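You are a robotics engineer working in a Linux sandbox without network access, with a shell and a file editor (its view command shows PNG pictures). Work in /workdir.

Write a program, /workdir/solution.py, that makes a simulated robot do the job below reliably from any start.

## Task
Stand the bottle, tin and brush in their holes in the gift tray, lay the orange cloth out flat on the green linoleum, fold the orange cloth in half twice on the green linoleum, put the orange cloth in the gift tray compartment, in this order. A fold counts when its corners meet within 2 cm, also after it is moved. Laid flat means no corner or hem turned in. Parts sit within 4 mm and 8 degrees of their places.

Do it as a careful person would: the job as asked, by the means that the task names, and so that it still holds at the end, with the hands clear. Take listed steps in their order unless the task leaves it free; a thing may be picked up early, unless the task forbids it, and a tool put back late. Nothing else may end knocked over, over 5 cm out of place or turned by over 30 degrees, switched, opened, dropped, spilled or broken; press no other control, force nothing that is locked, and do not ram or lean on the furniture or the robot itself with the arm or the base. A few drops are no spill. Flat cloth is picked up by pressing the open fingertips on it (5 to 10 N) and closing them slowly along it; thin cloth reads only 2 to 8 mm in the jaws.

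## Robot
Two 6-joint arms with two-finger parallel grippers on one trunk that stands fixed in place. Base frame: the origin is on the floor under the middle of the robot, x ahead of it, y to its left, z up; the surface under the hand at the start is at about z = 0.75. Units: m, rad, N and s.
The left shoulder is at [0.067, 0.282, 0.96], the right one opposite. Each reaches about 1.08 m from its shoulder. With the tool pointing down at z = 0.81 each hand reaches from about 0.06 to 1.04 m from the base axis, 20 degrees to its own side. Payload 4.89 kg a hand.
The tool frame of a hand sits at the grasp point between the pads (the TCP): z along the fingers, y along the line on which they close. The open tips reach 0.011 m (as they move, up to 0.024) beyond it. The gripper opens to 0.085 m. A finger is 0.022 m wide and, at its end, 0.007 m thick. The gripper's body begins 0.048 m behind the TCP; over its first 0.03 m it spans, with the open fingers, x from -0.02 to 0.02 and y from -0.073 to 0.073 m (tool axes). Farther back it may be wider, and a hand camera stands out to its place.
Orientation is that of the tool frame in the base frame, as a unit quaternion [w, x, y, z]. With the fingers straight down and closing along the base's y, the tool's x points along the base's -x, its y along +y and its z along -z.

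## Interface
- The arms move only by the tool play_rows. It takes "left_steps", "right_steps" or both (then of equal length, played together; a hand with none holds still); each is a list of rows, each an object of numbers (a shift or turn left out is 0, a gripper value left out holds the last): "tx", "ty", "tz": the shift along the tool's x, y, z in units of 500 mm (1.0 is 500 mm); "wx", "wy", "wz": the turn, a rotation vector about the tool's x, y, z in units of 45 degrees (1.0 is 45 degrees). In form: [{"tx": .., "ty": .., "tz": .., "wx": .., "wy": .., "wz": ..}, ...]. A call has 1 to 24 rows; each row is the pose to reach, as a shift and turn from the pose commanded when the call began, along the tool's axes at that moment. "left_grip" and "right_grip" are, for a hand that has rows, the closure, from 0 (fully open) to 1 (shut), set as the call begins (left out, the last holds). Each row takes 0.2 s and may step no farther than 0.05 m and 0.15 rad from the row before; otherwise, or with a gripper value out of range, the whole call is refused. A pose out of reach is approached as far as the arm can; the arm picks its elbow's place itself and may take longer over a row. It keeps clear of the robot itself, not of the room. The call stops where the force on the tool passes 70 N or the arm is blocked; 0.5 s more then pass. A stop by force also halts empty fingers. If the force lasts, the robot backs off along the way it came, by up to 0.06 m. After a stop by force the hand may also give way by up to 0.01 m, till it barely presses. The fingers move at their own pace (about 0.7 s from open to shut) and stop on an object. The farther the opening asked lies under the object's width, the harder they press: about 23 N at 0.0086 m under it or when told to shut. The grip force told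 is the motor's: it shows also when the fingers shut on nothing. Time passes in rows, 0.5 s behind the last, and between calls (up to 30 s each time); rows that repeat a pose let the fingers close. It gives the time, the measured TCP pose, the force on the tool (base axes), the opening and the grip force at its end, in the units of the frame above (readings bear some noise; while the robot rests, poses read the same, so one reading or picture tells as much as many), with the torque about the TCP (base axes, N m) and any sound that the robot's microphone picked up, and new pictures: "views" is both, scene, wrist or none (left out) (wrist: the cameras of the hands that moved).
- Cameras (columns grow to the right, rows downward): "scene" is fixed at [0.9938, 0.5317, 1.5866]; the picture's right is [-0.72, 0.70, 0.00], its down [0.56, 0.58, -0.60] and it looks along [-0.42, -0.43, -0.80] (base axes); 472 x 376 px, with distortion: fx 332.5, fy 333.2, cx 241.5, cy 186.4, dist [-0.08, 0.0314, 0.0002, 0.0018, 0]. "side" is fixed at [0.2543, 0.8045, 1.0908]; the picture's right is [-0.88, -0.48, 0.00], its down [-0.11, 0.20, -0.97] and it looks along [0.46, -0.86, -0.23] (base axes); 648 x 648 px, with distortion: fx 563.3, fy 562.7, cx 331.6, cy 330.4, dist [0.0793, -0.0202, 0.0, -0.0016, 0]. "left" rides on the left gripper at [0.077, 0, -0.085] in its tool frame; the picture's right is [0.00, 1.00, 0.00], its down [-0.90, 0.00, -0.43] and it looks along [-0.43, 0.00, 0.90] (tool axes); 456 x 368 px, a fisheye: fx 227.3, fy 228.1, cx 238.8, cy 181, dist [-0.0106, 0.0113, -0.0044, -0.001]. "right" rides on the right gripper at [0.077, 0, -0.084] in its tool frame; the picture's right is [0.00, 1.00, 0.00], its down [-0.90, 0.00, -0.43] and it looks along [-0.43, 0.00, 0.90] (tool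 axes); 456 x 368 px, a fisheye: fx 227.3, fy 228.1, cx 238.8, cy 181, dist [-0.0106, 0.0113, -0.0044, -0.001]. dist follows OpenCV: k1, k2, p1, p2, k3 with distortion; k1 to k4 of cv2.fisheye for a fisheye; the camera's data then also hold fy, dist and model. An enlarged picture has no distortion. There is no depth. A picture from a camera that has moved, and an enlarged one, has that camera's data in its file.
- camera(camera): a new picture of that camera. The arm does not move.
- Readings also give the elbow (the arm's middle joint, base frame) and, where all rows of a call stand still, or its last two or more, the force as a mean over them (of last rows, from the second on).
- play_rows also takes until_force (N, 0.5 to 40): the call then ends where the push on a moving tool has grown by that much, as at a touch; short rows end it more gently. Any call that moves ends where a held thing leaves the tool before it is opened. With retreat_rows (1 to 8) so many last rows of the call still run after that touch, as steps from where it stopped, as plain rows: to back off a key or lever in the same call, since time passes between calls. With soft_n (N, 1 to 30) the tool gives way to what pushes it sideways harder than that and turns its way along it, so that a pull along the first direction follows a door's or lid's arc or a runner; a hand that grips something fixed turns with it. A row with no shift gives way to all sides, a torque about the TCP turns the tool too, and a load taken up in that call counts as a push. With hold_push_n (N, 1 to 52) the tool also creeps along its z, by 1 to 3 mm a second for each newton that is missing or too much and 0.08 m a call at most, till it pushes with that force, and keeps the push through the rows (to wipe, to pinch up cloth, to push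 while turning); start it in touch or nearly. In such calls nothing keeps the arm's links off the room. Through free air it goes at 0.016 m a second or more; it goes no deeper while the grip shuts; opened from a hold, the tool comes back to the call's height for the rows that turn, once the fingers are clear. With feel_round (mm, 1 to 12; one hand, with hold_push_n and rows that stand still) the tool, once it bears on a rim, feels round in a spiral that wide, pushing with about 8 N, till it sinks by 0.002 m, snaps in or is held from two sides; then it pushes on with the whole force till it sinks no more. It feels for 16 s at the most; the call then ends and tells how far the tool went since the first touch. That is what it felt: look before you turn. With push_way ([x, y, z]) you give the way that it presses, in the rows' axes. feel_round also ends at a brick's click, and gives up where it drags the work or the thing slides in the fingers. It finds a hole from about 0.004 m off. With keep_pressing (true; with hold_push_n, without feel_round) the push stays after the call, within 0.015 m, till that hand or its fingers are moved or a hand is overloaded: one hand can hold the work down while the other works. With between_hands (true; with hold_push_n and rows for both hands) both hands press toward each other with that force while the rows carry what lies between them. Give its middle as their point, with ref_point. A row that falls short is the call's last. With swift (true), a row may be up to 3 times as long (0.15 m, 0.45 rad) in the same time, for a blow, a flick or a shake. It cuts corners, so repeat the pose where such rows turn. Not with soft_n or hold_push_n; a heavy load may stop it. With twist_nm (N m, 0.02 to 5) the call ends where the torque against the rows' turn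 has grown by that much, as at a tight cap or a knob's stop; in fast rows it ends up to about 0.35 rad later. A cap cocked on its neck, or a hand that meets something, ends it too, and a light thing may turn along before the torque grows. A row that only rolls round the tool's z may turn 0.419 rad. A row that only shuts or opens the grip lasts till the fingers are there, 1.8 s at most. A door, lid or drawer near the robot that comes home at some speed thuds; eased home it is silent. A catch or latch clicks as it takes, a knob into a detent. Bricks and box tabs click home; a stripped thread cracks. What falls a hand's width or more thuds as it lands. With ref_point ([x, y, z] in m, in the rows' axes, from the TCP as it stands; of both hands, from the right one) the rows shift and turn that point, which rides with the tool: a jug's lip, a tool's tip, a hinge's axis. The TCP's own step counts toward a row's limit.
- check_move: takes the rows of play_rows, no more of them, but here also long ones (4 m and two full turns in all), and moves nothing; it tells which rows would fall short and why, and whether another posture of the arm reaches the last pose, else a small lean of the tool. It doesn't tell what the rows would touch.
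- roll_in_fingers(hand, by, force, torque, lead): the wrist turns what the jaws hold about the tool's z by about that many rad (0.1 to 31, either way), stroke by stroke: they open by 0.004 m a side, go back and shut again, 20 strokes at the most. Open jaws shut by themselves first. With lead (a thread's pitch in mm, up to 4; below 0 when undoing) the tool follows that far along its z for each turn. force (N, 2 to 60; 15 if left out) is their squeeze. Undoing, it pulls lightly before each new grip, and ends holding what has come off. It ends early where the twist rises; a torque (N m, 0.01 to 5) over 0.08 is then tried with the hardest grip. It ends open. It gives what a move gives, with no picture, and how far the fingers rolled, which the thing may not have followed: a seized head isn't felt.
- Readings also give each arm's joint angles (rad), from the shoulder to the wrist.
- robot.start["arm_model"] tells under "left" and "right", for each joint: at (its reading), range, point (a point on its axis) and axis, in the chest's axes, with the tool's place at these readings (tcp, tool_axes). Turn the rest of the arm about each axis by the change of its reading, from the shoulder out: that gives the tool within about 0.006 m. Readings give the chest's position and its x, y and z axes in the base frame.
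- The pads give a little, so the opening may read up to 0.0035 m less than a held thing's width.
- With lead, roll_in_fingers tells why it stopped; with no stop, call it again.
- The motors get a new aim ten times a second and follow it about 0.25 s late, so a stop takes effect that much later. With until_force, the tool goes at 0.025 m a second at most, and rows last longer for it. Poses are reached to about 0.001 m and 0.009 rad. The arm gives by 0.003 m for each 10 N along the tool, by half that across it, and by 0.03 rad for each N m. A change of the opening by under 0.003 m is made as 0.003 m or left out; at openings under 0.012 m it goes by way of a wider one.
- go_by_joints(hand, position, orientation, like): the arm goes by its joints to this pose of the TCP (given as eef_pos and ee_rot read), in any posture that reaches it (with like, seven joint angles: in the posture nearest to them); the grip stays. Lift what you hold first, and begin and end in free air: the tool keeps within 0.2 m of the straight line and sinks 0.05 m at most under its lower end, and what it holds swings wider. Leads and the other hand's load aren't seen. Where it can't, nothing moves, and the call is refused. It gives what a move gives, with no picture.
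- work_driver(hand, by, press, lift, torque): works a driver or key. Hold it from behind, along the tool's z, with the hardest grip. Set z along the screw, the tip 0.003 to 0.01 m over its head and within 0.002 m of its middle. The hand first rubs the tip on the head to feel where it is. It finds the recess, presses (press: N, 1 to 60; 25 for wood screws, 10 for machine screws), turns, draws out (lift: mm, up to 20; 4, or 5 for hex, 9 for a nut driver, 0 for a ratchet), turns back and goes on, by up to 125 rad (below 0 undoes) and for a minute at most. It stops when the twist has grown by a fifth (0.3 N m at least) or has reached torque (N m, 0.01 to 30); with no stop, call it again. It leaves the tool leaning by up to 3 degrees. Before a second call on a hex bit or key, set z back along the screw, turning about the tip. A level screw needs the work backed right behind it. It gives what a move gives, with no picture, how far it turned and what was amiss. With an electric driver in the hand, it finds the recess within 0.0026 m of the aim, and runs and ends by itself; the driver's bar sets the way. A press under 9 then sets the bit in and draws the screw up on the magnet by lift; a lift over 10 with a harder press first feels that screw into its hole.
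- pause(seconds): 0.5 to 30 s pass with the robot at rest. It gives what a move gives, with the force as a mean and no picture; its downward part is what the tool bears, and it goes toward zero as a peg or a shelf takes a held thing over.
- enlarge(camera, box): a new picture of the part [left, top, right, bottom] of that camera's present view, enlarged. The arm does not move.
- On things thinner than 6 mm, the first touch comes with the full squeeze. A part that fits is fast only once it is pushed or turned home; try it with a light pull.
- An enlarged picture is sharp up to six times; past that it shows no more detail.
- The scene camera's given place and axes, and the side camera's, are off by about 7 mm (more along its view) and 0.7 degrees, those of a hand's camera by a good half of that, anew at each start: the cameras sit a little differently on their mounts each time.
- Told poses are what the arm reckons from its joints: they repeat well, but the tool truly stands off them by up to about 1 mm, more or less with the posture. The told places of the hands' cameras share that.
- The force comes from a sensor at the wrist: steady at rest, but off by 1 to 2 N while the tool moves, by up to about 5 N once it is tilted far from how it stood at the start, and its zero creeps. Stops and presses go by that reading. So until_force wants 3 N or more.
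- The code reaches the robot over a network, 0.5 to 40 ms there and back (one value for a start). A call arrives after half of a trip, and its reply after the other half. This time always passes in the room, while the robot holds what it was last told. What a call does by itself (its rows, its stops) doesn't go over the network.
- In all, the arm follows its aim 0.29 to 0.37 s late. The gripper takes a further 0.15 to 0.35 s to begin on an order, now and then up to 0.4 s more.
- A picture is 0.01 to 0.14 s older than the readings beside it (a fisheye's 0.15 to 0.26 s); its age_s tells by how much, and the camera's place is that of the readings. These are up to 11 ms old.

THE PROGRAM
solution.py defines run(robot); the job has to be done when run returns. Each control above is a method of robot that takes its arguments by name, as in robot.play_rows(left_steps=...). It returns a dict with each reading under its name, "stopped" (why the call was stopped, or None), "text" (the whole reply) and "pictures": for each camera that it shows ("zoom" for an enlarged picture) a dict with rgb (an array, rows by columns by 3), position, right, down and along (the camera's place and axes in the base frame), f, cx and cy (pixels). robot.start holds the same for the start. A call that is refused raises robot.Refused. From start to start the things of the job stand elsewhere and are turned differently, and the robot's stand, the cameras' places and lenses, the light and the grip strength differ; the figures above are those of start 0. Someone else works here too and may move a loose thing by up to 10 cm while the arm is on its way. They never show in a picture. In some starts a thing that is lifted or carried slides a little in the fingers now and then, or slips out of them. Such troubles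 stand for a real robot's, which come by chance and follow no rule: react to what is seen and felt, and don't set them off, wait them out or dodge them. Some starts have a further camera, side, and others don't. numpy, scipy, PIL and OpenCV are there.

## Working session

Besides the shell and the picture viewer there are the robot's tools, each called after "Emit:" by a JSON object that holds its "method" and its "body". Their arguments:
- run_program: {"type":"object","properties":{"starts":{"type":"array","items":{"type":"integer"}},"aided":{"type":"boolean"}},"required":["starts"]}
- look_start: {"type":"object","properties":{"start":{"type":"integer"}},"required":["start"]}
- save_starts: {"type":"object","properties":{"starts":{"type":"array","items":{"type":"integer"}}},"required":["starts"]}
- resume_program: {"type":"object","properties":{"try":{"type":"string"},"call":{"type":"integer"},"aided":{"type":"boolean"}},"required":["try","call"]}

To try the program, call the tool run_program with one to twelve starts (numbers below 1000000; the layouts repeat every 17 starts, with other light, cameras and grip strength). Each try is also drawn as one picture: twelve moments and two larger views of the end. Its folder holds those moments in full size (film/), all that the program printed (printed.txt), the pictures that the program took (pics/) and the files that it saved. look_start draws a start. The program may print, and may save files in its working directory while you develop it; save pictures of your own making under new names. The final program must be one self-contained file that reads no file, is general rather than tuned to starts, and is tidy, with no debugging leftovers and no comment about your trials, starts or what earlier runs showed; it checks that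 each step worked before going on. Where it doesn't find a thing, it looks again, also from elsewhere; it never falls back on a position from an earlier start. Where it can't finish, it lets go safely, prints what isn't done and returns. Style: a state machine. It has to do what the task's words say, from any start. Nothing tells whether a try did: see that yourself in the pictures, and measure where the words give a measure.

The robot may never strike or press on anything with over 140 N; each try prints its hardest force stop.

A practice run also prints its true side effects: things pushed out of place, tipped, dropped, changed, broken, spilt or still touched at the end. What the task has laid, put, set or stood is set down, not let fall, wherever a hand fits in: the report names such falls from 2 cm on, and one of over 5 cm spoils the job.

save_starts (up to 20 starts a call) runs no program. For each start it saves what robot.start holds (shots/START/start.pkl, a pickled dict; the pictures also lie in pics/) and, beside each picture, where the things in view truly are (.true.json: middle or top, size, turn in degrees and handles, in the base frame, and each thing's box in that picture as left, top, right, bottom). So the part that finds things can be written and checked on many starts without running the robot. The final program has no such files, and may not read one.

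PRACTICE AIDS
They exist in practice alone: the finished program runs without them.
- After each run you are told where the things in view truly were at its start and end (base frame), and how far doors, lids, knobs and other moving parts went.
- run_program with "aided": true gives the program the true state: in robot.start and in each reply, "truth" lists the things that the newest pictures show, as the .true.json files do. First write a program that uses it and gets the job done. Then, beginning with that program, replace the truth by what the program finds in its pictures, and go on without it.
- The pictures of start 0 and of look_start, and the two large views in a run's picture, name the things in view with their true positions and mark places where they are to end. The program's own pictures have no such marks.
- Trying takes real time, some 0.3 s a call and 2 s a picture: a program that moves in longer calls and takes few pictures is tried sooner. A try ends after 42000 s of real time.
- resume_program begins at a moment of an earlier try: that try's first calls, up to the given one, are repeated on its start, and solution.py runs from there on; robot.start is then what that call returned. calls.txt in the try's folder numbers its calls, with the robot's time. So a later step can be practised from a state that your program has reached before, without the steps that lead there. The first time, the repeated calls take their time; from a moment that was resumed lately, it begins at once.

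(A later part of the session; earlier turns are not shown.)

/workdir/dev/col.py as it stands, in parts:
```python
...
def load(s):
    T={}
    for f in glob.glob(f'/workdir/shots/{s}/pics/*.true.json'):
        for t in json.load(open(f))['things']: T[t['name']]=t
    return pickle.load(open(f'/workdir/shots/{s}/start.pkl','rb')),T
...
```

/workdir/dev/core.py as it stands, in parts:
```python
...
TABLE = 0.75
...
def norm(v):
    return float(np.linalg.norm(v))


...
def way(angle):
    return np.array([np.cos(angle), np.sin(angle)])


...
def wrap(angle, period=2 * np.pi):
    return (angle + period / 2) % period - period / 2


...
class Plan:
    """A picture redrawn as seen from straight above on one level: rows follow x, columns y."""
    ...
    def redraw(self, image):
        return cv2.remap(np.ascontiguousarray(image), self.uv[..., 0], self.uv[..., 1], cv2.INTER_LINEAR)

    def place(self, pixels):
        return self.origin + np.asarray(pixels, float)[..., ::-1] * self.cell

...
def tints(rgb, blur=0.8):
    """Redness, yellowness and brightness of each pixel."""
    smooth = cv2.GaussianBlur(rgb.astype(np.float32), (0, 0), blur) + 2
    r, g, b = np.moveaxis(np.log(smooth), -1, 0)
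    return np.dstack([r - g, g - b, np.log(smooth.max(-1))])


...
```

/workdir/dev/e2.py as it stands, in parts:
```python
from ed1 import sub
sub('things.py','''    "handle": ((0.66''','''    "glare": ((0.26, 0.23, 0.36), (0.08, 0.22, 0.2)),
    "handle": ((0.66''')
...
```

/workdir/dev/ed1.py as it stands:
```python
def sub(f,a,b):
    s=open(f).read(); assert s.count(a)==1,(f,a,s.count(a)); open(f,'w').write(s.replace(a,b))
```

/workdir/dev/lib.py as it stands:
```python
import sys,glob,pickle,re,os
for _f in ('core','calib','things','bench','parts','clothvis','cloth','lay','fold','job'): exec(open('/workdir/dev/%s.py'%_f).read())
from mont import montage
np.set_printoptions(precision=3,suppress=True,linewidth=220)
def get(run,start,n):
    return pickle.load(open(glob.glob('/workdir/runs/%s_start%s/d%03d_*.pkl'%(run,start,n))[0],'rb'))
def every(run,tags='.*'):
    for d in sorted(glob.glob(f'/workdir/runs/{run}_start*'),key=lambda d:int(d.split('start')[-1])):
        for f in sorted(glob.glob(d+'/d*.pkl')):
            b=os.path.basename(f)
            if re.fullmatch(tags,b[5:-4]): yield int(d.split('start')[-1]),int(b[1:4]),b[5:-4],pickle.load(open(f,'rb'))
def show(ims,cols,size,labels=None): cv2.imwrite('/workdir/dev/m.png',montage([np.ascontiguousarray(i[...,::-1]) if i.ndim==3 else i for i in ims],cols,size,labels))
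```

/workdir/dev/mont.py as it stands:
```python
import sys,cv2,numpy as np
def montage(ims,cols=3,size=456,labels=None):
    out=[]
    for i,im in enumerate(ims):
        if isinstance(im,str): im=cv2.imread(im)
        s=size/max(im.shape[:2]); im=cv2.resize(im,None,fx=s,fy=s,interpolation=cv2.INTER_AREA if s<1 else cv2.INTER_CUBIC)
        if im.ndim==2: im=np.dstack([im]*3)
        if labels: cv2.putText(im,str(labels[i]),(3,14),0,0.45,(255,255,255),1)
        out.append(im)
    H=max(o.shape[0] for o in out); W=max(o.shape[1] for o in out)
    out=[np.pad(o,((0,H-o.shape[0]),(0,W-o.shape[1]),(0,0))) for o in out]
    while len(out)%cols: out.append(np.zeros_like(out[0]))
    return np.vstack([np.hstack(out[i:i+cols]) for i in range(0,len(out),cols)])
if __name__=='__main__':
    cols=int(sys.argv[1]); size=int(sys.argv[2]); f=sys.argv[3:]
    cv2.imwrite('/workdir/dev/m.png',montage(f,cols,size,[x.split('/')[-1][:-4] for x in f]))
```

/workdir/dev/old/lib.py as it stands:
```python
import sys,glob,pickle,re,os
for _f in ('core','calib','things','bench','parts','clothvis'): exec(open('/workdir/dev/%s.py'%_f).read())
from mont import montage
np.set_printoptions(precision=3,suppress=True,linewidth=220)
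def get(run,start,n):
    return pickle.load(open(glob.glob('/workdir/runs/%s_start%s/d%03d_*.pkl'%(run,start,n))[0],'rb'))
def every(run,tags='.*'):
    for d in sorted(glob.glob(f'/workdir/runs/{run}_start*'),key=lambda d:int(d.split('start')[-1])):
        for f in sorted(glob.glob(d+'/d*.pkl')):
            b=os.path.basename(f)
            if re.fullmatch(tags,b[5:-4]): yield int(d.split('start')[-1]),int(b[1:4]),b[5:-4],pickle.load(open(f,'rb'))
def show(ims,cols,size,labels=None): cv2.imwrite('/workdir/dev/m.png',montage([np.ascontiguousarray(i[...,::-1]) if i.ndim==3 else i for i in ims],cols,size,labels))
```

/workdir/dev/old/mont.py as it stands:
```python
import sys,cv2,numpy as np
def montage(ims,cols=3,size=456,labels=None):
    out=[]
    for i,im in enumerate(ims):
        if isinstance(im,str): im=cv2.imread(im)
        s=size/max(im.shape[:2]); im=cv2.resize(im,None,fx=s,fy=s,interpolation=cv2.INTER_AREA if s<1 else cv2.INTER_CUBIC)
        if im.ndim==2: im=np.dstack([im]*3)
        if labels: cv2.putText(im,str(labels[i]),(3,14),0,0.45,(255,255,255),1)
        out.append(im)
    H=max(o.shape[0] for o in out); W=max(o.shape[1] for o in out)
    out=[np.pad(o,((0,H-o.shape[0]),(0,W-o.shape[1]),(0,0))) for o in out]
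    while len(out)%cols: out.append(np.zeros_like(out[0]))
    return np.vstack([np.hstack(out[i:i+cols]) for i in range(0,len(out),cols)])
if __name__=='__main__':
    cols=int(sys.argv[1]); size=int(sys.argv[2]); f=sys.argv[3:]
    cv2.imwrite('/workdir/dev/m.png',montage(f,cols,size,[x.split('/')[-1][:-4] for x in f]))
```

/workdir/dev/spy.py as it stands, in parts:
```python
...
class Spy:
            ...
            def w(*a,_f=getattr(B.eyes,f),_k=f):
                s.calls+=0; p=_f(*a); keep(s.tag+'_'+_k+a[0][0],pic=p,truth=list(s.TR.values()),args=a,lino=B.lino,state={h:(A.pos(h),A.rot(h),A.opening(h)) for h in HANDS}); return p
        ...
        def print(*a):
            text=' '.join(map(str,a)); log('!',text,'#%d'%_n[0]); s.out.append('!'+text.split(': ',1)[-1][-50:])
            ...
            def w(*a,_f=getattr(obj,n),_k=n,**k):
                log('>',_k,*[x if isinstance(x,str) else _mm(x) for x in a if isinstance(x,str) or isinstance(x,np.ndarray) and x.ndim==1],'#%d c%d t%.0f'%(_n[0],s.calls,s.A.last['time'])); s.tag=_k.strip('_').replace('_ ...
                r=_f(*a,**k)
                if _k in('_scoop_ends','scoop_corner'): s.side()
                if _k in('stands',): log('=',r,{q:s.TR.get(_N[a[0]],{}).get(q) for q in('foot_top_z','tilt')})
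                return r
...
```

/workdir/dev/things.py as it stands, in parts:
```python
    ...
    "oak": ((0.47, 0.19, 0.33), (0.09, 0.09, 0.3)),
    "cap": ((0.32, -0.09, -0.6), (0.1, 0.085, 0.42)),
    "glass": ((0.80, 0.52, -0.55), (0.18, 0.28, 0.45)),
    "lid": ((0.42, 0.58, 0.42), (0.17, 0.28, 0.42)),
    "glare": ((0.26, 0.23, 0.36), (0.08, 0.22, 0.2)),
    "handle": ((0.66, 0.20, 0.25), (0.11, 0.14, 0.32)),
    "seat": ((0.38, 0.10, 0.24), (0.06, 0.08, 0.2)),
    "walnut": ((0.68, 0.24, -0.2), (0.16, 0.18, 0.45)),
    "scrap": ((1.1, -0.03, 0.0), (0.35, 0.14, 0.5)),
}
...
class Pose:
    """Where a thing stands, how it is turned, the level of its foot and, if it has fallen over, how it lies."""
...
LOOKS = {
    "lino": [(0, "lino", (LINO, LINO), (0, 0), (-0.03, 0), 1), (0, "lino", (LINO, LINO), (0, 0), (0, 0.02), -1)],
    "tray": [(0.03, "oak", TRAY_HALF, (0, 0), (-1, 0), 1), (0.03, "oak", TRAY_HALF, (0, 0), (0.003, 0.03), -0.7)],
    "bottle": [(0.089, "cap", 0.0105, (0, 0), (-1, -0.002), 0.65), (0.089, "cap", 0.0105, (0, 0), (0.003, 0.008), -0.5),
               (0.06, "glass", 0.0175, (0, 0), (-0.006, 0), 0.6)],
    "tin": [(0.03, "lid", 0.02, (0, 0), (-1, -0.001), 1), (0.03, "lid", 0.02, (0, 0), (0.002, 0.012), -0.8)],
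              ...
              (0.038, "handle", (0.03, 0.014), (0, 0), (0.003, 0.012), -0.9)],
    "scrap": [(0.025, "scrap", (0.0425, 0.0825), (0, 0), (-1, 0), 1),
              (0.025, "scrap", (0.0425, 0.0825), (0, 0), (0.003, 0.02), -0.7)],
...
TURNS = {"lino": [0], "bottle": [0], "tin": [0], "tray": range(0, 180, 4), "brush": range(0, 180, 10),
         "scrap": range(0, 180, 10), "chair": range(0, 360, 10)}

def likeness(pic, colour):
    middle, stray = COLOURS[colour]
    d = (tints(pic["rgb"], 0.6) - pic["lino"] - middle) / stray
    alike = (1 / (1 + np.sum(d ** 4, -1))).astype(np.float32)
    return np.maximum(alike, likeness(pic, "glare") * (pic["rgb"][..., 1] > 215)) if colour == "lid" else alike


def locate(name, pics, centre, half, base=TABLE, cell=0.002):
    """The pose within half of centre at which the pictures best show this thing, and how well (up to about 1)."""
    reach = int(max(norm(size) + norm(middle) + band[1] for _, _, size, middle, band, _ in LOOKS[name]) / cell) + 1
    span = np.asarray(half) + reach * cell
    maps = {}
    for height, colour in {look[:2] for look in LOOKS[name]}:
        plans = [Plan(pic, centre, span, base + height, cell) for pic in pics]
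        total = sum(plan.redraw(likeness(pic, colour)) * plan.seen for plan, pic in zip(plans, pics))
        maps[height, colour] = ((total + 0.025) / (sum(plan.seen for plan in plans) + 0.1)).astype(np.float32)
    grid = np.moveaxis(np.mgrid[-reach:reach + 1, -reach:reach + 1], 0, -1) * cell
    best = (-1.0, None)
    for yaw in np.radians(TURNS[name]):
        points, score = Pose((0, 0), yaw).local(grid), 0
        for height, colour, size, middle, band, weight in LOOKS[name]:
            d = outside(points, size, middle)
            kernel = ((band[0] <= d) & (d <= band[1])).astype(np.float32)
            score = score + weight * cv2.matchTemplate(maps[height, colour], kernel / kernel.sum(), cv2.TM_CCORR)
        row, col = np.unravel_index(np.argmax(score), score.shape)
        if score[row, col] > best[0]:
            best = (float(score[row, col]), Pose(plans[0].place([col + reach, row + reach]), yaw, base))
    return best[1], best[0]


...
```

View /workdir/dev/m.png

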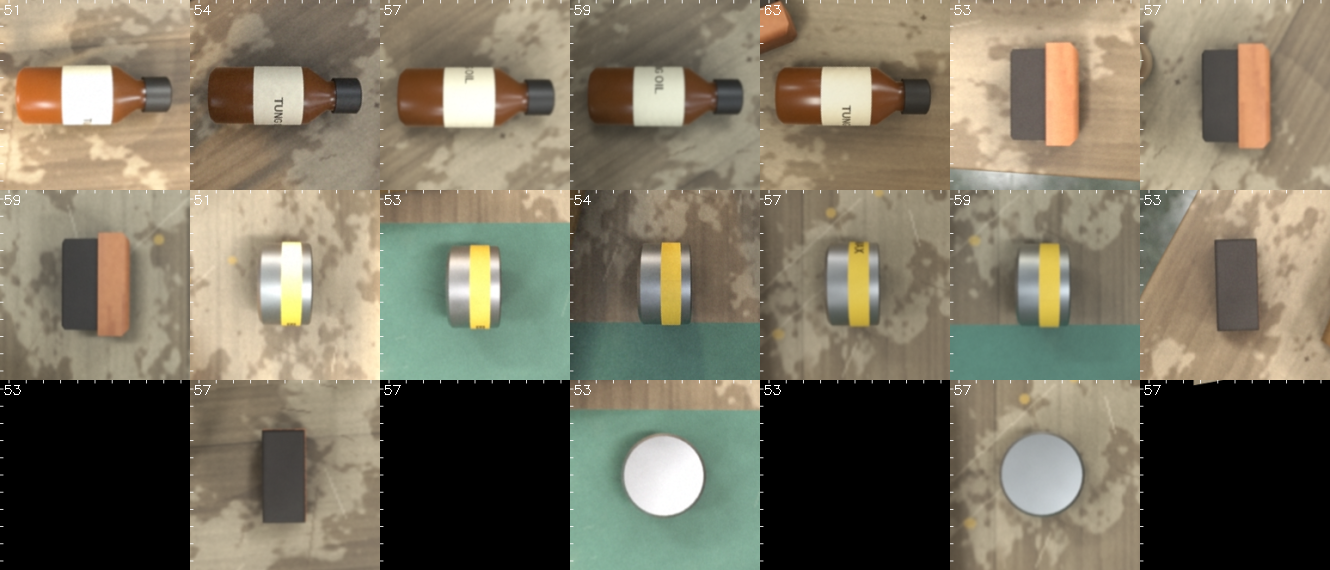

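```bash
cd /workdir/dev; export PYTHONPATH=$PYTHONPATH:/workdir/dev:/workdir; cat > e3.py <<'E'
from ed1 import sub
sub('things.py','''    "cap": ((0.32, -0.09, -0.6), (0.1, 0.085, 0.42)),
    "glass": ((0.80, 0.52, -0.55), (0.18, 0.28, 0.45)),
''','''    "black": ((0.33, -0.09, -0.6), (0.1, 0.085, 0.42)),
    "glass": ((0.80, 0.52, -0.55), (0.18, 0.28, 0.45)),
    "flank": ((0.80, 0.45, -0.2), (0.16, 0.3, 0.5)),
    "metal": ((0.29, -0.13, 0.15), (0.08, 0.07, 0.5)),
''')
sub('things.py','''    "seat": ((0.38, 0.10, 0.24), (0.06, 0.08, 0.2)),
    "walnut": ((0.68, 0.24, -0.2), (0.16, 0.18, 0.45)),
''','''    "seat": ((0.42, 0.09, 0.44), (0.08, 0.07, 0.24)),
    "walnut": ((0.67, 0.2, 0.08), (0.12, 0.15, 0.5)),
''')
sub('things.py','if colour == "lid" else','if colour in ("lid", "seat") else')
s=open('things.py').read().replace('"cap"','"black"'); open('things.py','w').write(s)
sub('things.py','''    "scrap": [(0.025, "scrap"''','''    "lying bottle": [(0.026, "flank", (0.012, 0.015), (-0.027, 0), (-1, 0), 0.5),
                     (0.026, "flank", (0.012, 0.015), (-0.027, 0), (0.004, 0.01), -0.5),
                     (0.026, "flank", (0.005, 0.01), (0.021, 0), (-1, 0), 0.25),
                     (0.022, "black", (0.007, 0.009), (0.041, 0), (-1, 0), 0.35)],
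    "lying tin": [(0.04, "lid", (0.005, 0.022), (0, 0), (-1, 0), 0.6), (0.04, "lid", (0.006, 0.022), (0, 0), (0.002, 0.01), -0.6),
                  (0.04, "metal", (0.005, 0.02), (-0.012, 0), (-1, 0), 0.35), (0.04, "metal", (0.002, 0.02), (0.009, 0), (-1, 0), 0.15),
                  (0.04, "metal", (0.002, 0.02), (0.016, 0), (-1, 0), -0.15)],
    "lying brush": [(0.028, "handle", (0.0085, 0.029), (0, 0), (-1, 0), 0.55),
                    (0.028, "handle", (0.0095, 0.03), (0, 0), (0.002, 0.008), -0.6),
                    (0.026, "black", (0.0095, 0.0255), (-0.02, 0), (-1, 0), 0.55)],
    "upturned tin": [(0.03, "metal", 0.023, (0, 0), (-1, 0), 1), (0.03, "metal", 0.024, (0, 0), (0.003, 0.012), -0.8)],
    "upturned brush": [(0.04, "black", (0.011, 0.026), (0, 0), (-1, 0), 0.9),
                       (0.04, "black", (0.012, 0.027), (0, 0), (0.008, 0.016), -0.9),
                       (0.04, "handle", (0.012, 0.027), (0, 0), (0.004, 0.014), -0.6)],
    "scrap": [(0.025, "scrap"''')
sub('things.py','''"chair": range(0, 360, 10)}''','''"chair": range(0, 360, 10), "upturned tin": [0], "upturned brush": range(0, 180, 10),
         **dict.fromkeys(("lying bottle", "lying tin", "lying brush"), range(0, 360, 10))}''')
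sub('things.py','Pose(plans[0].place([col + reach, row + reach]), yaw, base))','Pose(plans[0].place([col + reach, row + reach]), yaw, base, name if " " in name else None))')
E
python3 e3.py; cat > t37.py <<'E'
from lib import *
from multiprocessing import Pool
N={'bottle':'oil bottle','tin':'beeswax tin','brush':'wax brush'}
def posts(p): return [n for n in LOOKS if n.endswith(p)]
def fallen(a):
    fall,s,n,c,yaw=a; part=fall.split()[1]; o=fall+' %d'%s
    off={'lying bottle':-.0045,'lying tin':.003,'lying brush':.0105}.get(fall,0); c=c[:2]+way(yaw)*off
    for k,half,cell in((n,.03,.001),(n-1,.25,.002)):
        pic=get('027',s,k)['pic']; o+=' |'
        for q in posts(part):
            p,v=locate(q,[pic],c,half,TABLE,cell); o+=' %.2f'%v+('(%d,%d)'%(1000*norm(p.xy-c),np.degrees(wrap(p.yaw-yaw,np.pi if 'up' in q else 2*np.pi))) if q==fall else '')
    return o
def upright(a):
    s,n,t=a; d=get('026',s,n); pic=d['pic']; T={x['name']:x for x in d['truth']}; R=[]
    for part in N:
        x=T.get(N[part])
        if not x or x['tilt']>5: continue
        c=np.array(x['centre'][:2])
        if 'close' in t and norm(d['args'][1]-c)>.02: continue
        if Plan(pic,c,.03,.78).seen.mean()<.9: continue
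        R.append((part,t[-6],[locate(q,[pic],c,*( (.03,x['foot_top_z'][0],.001) if 'close' in t else (.25,TABLE,.002)))[1] for q in posts(part)],s,n))
    return R
if __name__=='__main__':
  cv2.setNumThreads(1)
  with Pool(8) as P:
    S=[a for a in pickle.load(open('falls.pkl','rb')) if norm(get('027',a[1],a[2])['args'][1]-a[3][:2])<.03]
    print(*P.map(fallen,sorted(S,key=lambda a:a[0])),sep='\n')
    R=sum(P.map(upright,[(s,n,t) for s,n,t,d in every('026','(take|stands)_closer|survey_wider') if d['pic'].get('lino') is not None and n!=6]),[])
    for part in N:
        for k in 'c_':
            v=np.array([r[2] for r in R if r[:2]==(part,k)]); m=v[:,0]-v[:,1:].max(1); w=[r[3:] for r in R if r[:2]==(part,k)]
            print(part,k,len(v),'own min',v[:,0].min().round(2),'others max',v[:,1:].max(0).round(2),'margin',np.sort(m)[:3],w[np.argmin(m)])
E
nproc; time python3 t37.py; cat > t38.py <<'E'
from lib import *
for run in('026','027'):
  E={}
  for s,n,t,d in every(run,'survey_wider'):
    if d['pic'].get('lino') is not None and n>3: E.setdefault(s,[]).append(d)
  o=[]
  for s,ds in E.items():
    L=ds[-1]['lino']; p,q=locate('chair',[d['pic'] for d in ds],L+(.05,-.55),(.3,.3),cell=.005); o.append('%d:%.2f/%d/%d'%(s,q,1000*norm(p.xy-L-(-.07,-.66)),np.degrees(p.yaw)))
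  print(*o)
E
python3 t38.py
```

```text
2
lying bottle 51 | 0.36 0.66(1,4) | 0.38 0.63(2,4)
lying bottle 54 | 0.30 0.76(2,2) | 0.44 0.65(2,2)
lying bottle 57 | 0.34 0.76(3,2) | 0.46 0.56(0,2)
lying bottle 59 | 0.33 0.68(2,2) | 0.57 0.56(0,2)
lying bottle 63 | 0.33 0.69(0,-4) | 0.44 0.65(4,-4)
lying brush 53 | 0.43 0.81(1,-3) 0.45 | 0.52 0.78(2,-3) 0.35
lying brush 57 | 0.48 0.85(1,1) 0.46 | 0.61 0.84(0,1) 0.34
lying brush 59 | 0.57 0.93(0,0) 0.39 | 0.58 0.85(2,0) 0.37
lying tin 51 | 0.24 0.61(0,0) 0.39 | 0.43 0.45(2,9) 0.37
lying tin 53 | 0.27 0.69(1,0) 0.27 | 0.34 0.58(2,0) 0.44
lying tin 54 | 0.24 0.64(0,0) 0.24 | 0.27 0.58(1,0) 0.41
lying tin 57 | 0.29 0.79(1,0) 0.30 | 0.32 0.60(4,0) 0.47
lying tin 59 | 0.29 0.72(0,0) 0.26 | 0.29 0.61(2,0) 0.51
upturned brush 53 | 0.02 0.51 0.72(1,1) | 0.14 0.48 0.63(1,1)
upturned brush 57 | 0.02 0.49 0.67(1,4) | 0.57 0.47 0.59(1,4)
upturned tin 53 | 0.10 0.45 0.90(1,0) | 0.16 0.45 0.88(1,0)
upturned tin 57 | 0.03 0.40 0.88(2,0) | 0.13 0.44 0.86(2,0)
bottle c 25 own min 0.57 others max [0.55] margin [0.204 0.209 0.222] (56, 18)
bottle _ 24 own min 0.55 others max [0.52] margin [0.092 0.106 0.139] (56, 14)
tin c 26 own min 0.68 others max [0.38 0.18] margin [0.378 0.379 0.389] (54, 36)
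tin _ 24 own min 0.62 others max [0.44 0.54] margin [0.127 0.134 0.185] (58, 10)
brush c 25 own min 0.31 others max [ 0.44 -0.02] margin [0.15  0.157 0.175] (56, 45)
brush _ 24 own min 0.34 others max [0.55 0.49] margin [-0.058 -0.056  0.114] (53, 14)
51:0.61/5/280 52:0.83/4/270 53:0.66/11/270 54:0.76/18/270 55:0.86/5/270 56:0.75/4/270 57:0.90/4/270 58:0.82/7/270 59:0.86/7/270 60:0.84/5/270 61:0.85/0/280 62:0.82/7/280
51:0.58/5/270 53:0.62/4/280 54:0.75/9/270 57:0.73/4/270 59:0.70/5/270 63:0.56/11/270
real	0m48.354s
user	1m30.339s
sys	0m3.727s
```

```bash
cd /workdir/dev; export PYTHONPATH=$PYTHONPATH:/workdir/dev:/workdir; grep -vE '^    c' ../runs/026_start56/log.txt | awk '/^> take brush/{p=1} /^> make_room/{p=0} p' | cut -c1-100 | tr '\n' ';' | tr -s ' '; echo; for s in 51 52 53 54 55 57 58 59 60; do grep -A3 '> stands brush' ../runs/026_start$s/log.txt | grep -m1 'loc brush' | awk '{printf "%s ",$4}'; done;  grep -h -A6 '> stands' ../runs/026_start*/log.txt | grep -E 'loc (brush|tin|bottle)' | awk '{printf "%s:%s ",substr($2,1,2),$4}'; cat > t39.py <<'E'
from lib import *
show([get('026',56,n)['pic']['rgb'] for n in (44,45,46)],3,300)
E
python3 t39.py
```

```text
> take brush #31 c55 t54; loc brush #32 0.69 (-1,-1) 0deg; fit brush #32 1.00 (1,-1) 0deg; loc brush #33 0.24 (33,-14) 1deg;! Trouble with standing the parts in their holes: the brush has been moved. #33;> let_go #33 c59 t58;> stand_parts #33 c61 t61; fit tray #34 0.50 (-1,-6) 1deg;> take brush #34 c62 t61; loc brush #35 0.22 (33,-14) 1deg; loc brush #36 0.47 (4,-1) 1deg; loc brush #37 0.75 (1,-2) 1deg; fit brush #37 1.00 (0,0) 1deg; loc brush #38 0.79 (0,-2) 1deg;> set_in #38 c71 t71; fit tray #39 0.84 (2,-2) 1deg; fit tray #40 1.00 (3,-1) 1deg;> stands brush #40 c79 t84; loc brush #41 0.36 (3,-4) 8deg;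 loc brush #42 0.48 (5,1) -2deg; loc brush #43 0.33 (3,-4) 8deg; loc brush #44 0.44 (3,3) -2deg; loc brush #45 0.31 (3,-4) 8deg; loc brush #46 0.36 (3,3) -2deg; loc brush #47 0.40 (3,5) -2deg; loc brush #48 0.52 (8,3) -2deg; loc brush #49 0.41 (0,-5) 8deg; fit brush #49 0.50 (-3,-2) -0deg; loc brush #50 0.48 (2,-3) -2deg; fit brush #50 0.99 (0,0) -0deg; fit tray #51 1.00 (0,-2) -0deg;= True {'foot_top_z': [0.762, 0.802], 'tilt': 0};> stand_parts #51 c97 t98;
0.57 0.58 0.64 0.69 0.69 0.64 0.65 bo:0.68 bo:0.73 ti:0.72 br:0.57 bo:0.78 bo:0.80 ti:0.68 ti:0.65 br:0.58 bo:0.72 ti:0.78 br:0.64 br:0.61 bo:0.64 ti:0.75 br:0.36 br:0.48 br:0.33 br:0.44 bo:0.72 ti:0.79 br:0.69 bo:0.83 ti:0.80 br:0.69 bo:0.83 ti:0.77 br:0.64 bo:0.74 ti:0.78 br:0.65 bo:0.79 ti:0.77 bo:0.61 ti:0.74 
```

View /workdir/dev/m.png

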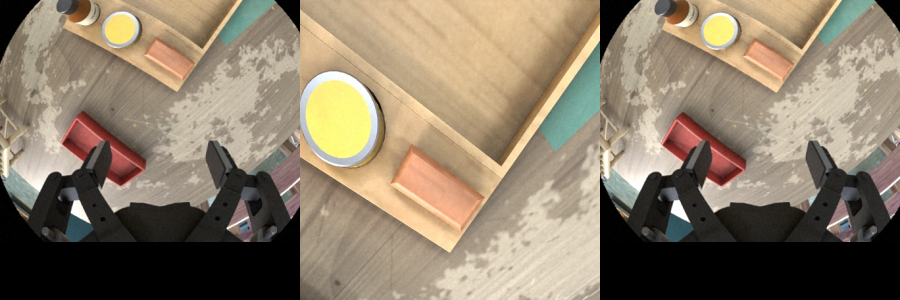

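```bash
cd /workdir/dev; export PYTHONPATH=$PYTHONPATH:/workdir/dev:/workdir; cat > t40.py <<'E'
from lib import *
V=[]
for s,n,t,d in every('026','(take|stands)_closer'):
    T={x['name']:x for x in d['truth']}; x=T.get('wax brush')
    if not x or x['tilt']>5 or norm(d['args'][1]-x['centre'][:2])>.02: continue
    pl=Plan(d['pic'],x['centre'],.008,x['foot_top_z'][1]); V.append(np.median((pl.redraw(tints(d['pic']['rgb']))-d['pic']['lino']).reshape(-1,3),0))
V=np.array(V); print(V[np.argsort(V[:,0])][[0,1,2,3,4,5,6,10,15,-3,-1]].round(2).tolist(),V.min(0),V.max(0))
E
python3 t40.py
```

```text
[[0.6499999761581421, 0.12999999523162842, 0.2800000011920929], [0.6600000262260437, 0.1599999964237213, 0.27000001072883606], [0.6700000166893005, 0.17000000178813934, 0.25], [0.6700000166893005, 0.18000000715255737, 0.38999998569488525], [0.6700000166893005, 0.14000000059604645, 0.4300000071525574], [0.6700000166893005, 0.18000000715255737, 0.36000001430511475], [0.6700000166893005, 0.18000000715255737, 0.30000001192092896], [0.6800000071525574, 0.1899999976158142, 0.36000001430511475], [0.6899999976158142, 0.17000000178813934, 0.46000000834465027], [0.6899999976158142, 0.1899999976158142, 0.3100000023841858], [0.7400000095367432, 0.25999999046325684, 0.49000000953674316]] [0.646 0.129 0.246] [0.74  0.262 0.521]
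```

```bash
cd /workdir/runs; for s in 51 52 53 54 55 58 59 60 61 62; do echo "$s: $(grep -E '^(V|END)' 026_start$s/log.txt | grep -E 'lo0\.[2-3]' | grep -E 'all\([0-9]{1,2},' | sed -E 's/.*top[0-9]+ (z[^ ]*) pair[^ ]* (all[^ ]*).*/\1\2/' | uniq | tr '\n' ' ')"; done; python3 - <<'E'
import pickle,glob
d=pickle.load(open(sorted(glob.glob('026_start59/d*.pkl'))[-1],'rb'))
print([t for t in d['truth'] if 'cloth' in t['name']])
E
```

```text
51: z(1,9,12,2)all(33,33) z(1,9,11,2)all(34,34) 
52: z(1,5,3,1)all(24,24) 
53: z(1,5,10,1)all(19,18) 
54: z(1,4,3,1)all(31,30) z(8,9,1,2)all(31,30) 
55: z(1,4,2,3)all(24,24) 
58: z(7,9,8,1)all(34,34) z(12,1,4,48)all(96,96) 
59: z(1,1,7,11)all(17,16) z(1,1,6,12)all(18,15) z(6,6,14,21)all(19,15) 
60: z(1,8,10,1)all(26,25) z(1,8,11,1)all(24,23) z(7,15,22,8)all(24,23) 
61: z(1,2,4,3)all(25,25) z(1,3,3,3)all(24,24) z(6,8,8,7)all(23,23) 
62: z(1,5,4,5)all(13,13) z(1,5,4,4)all(12,12) z(6,12,10,10)all(11,10) 
[{'name': 'orange cloth', 'centre': [0.898, -0.12, 0.76], 'corners': [[0.847, -0.036, 0.764], [0.814, -0.168, 0.765], [0.949, -0.202, 0.768], [0.979, -0.07, 0.758]], 'top_z': 0.772, 'own_corners': [[0.854, -0.047, 0.756], [0.85, -0.044, 0.756], [0.847, -0.036, 0.764], [0.861, -0.042, 0.771]], 'lies_open': 0.27}]
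```

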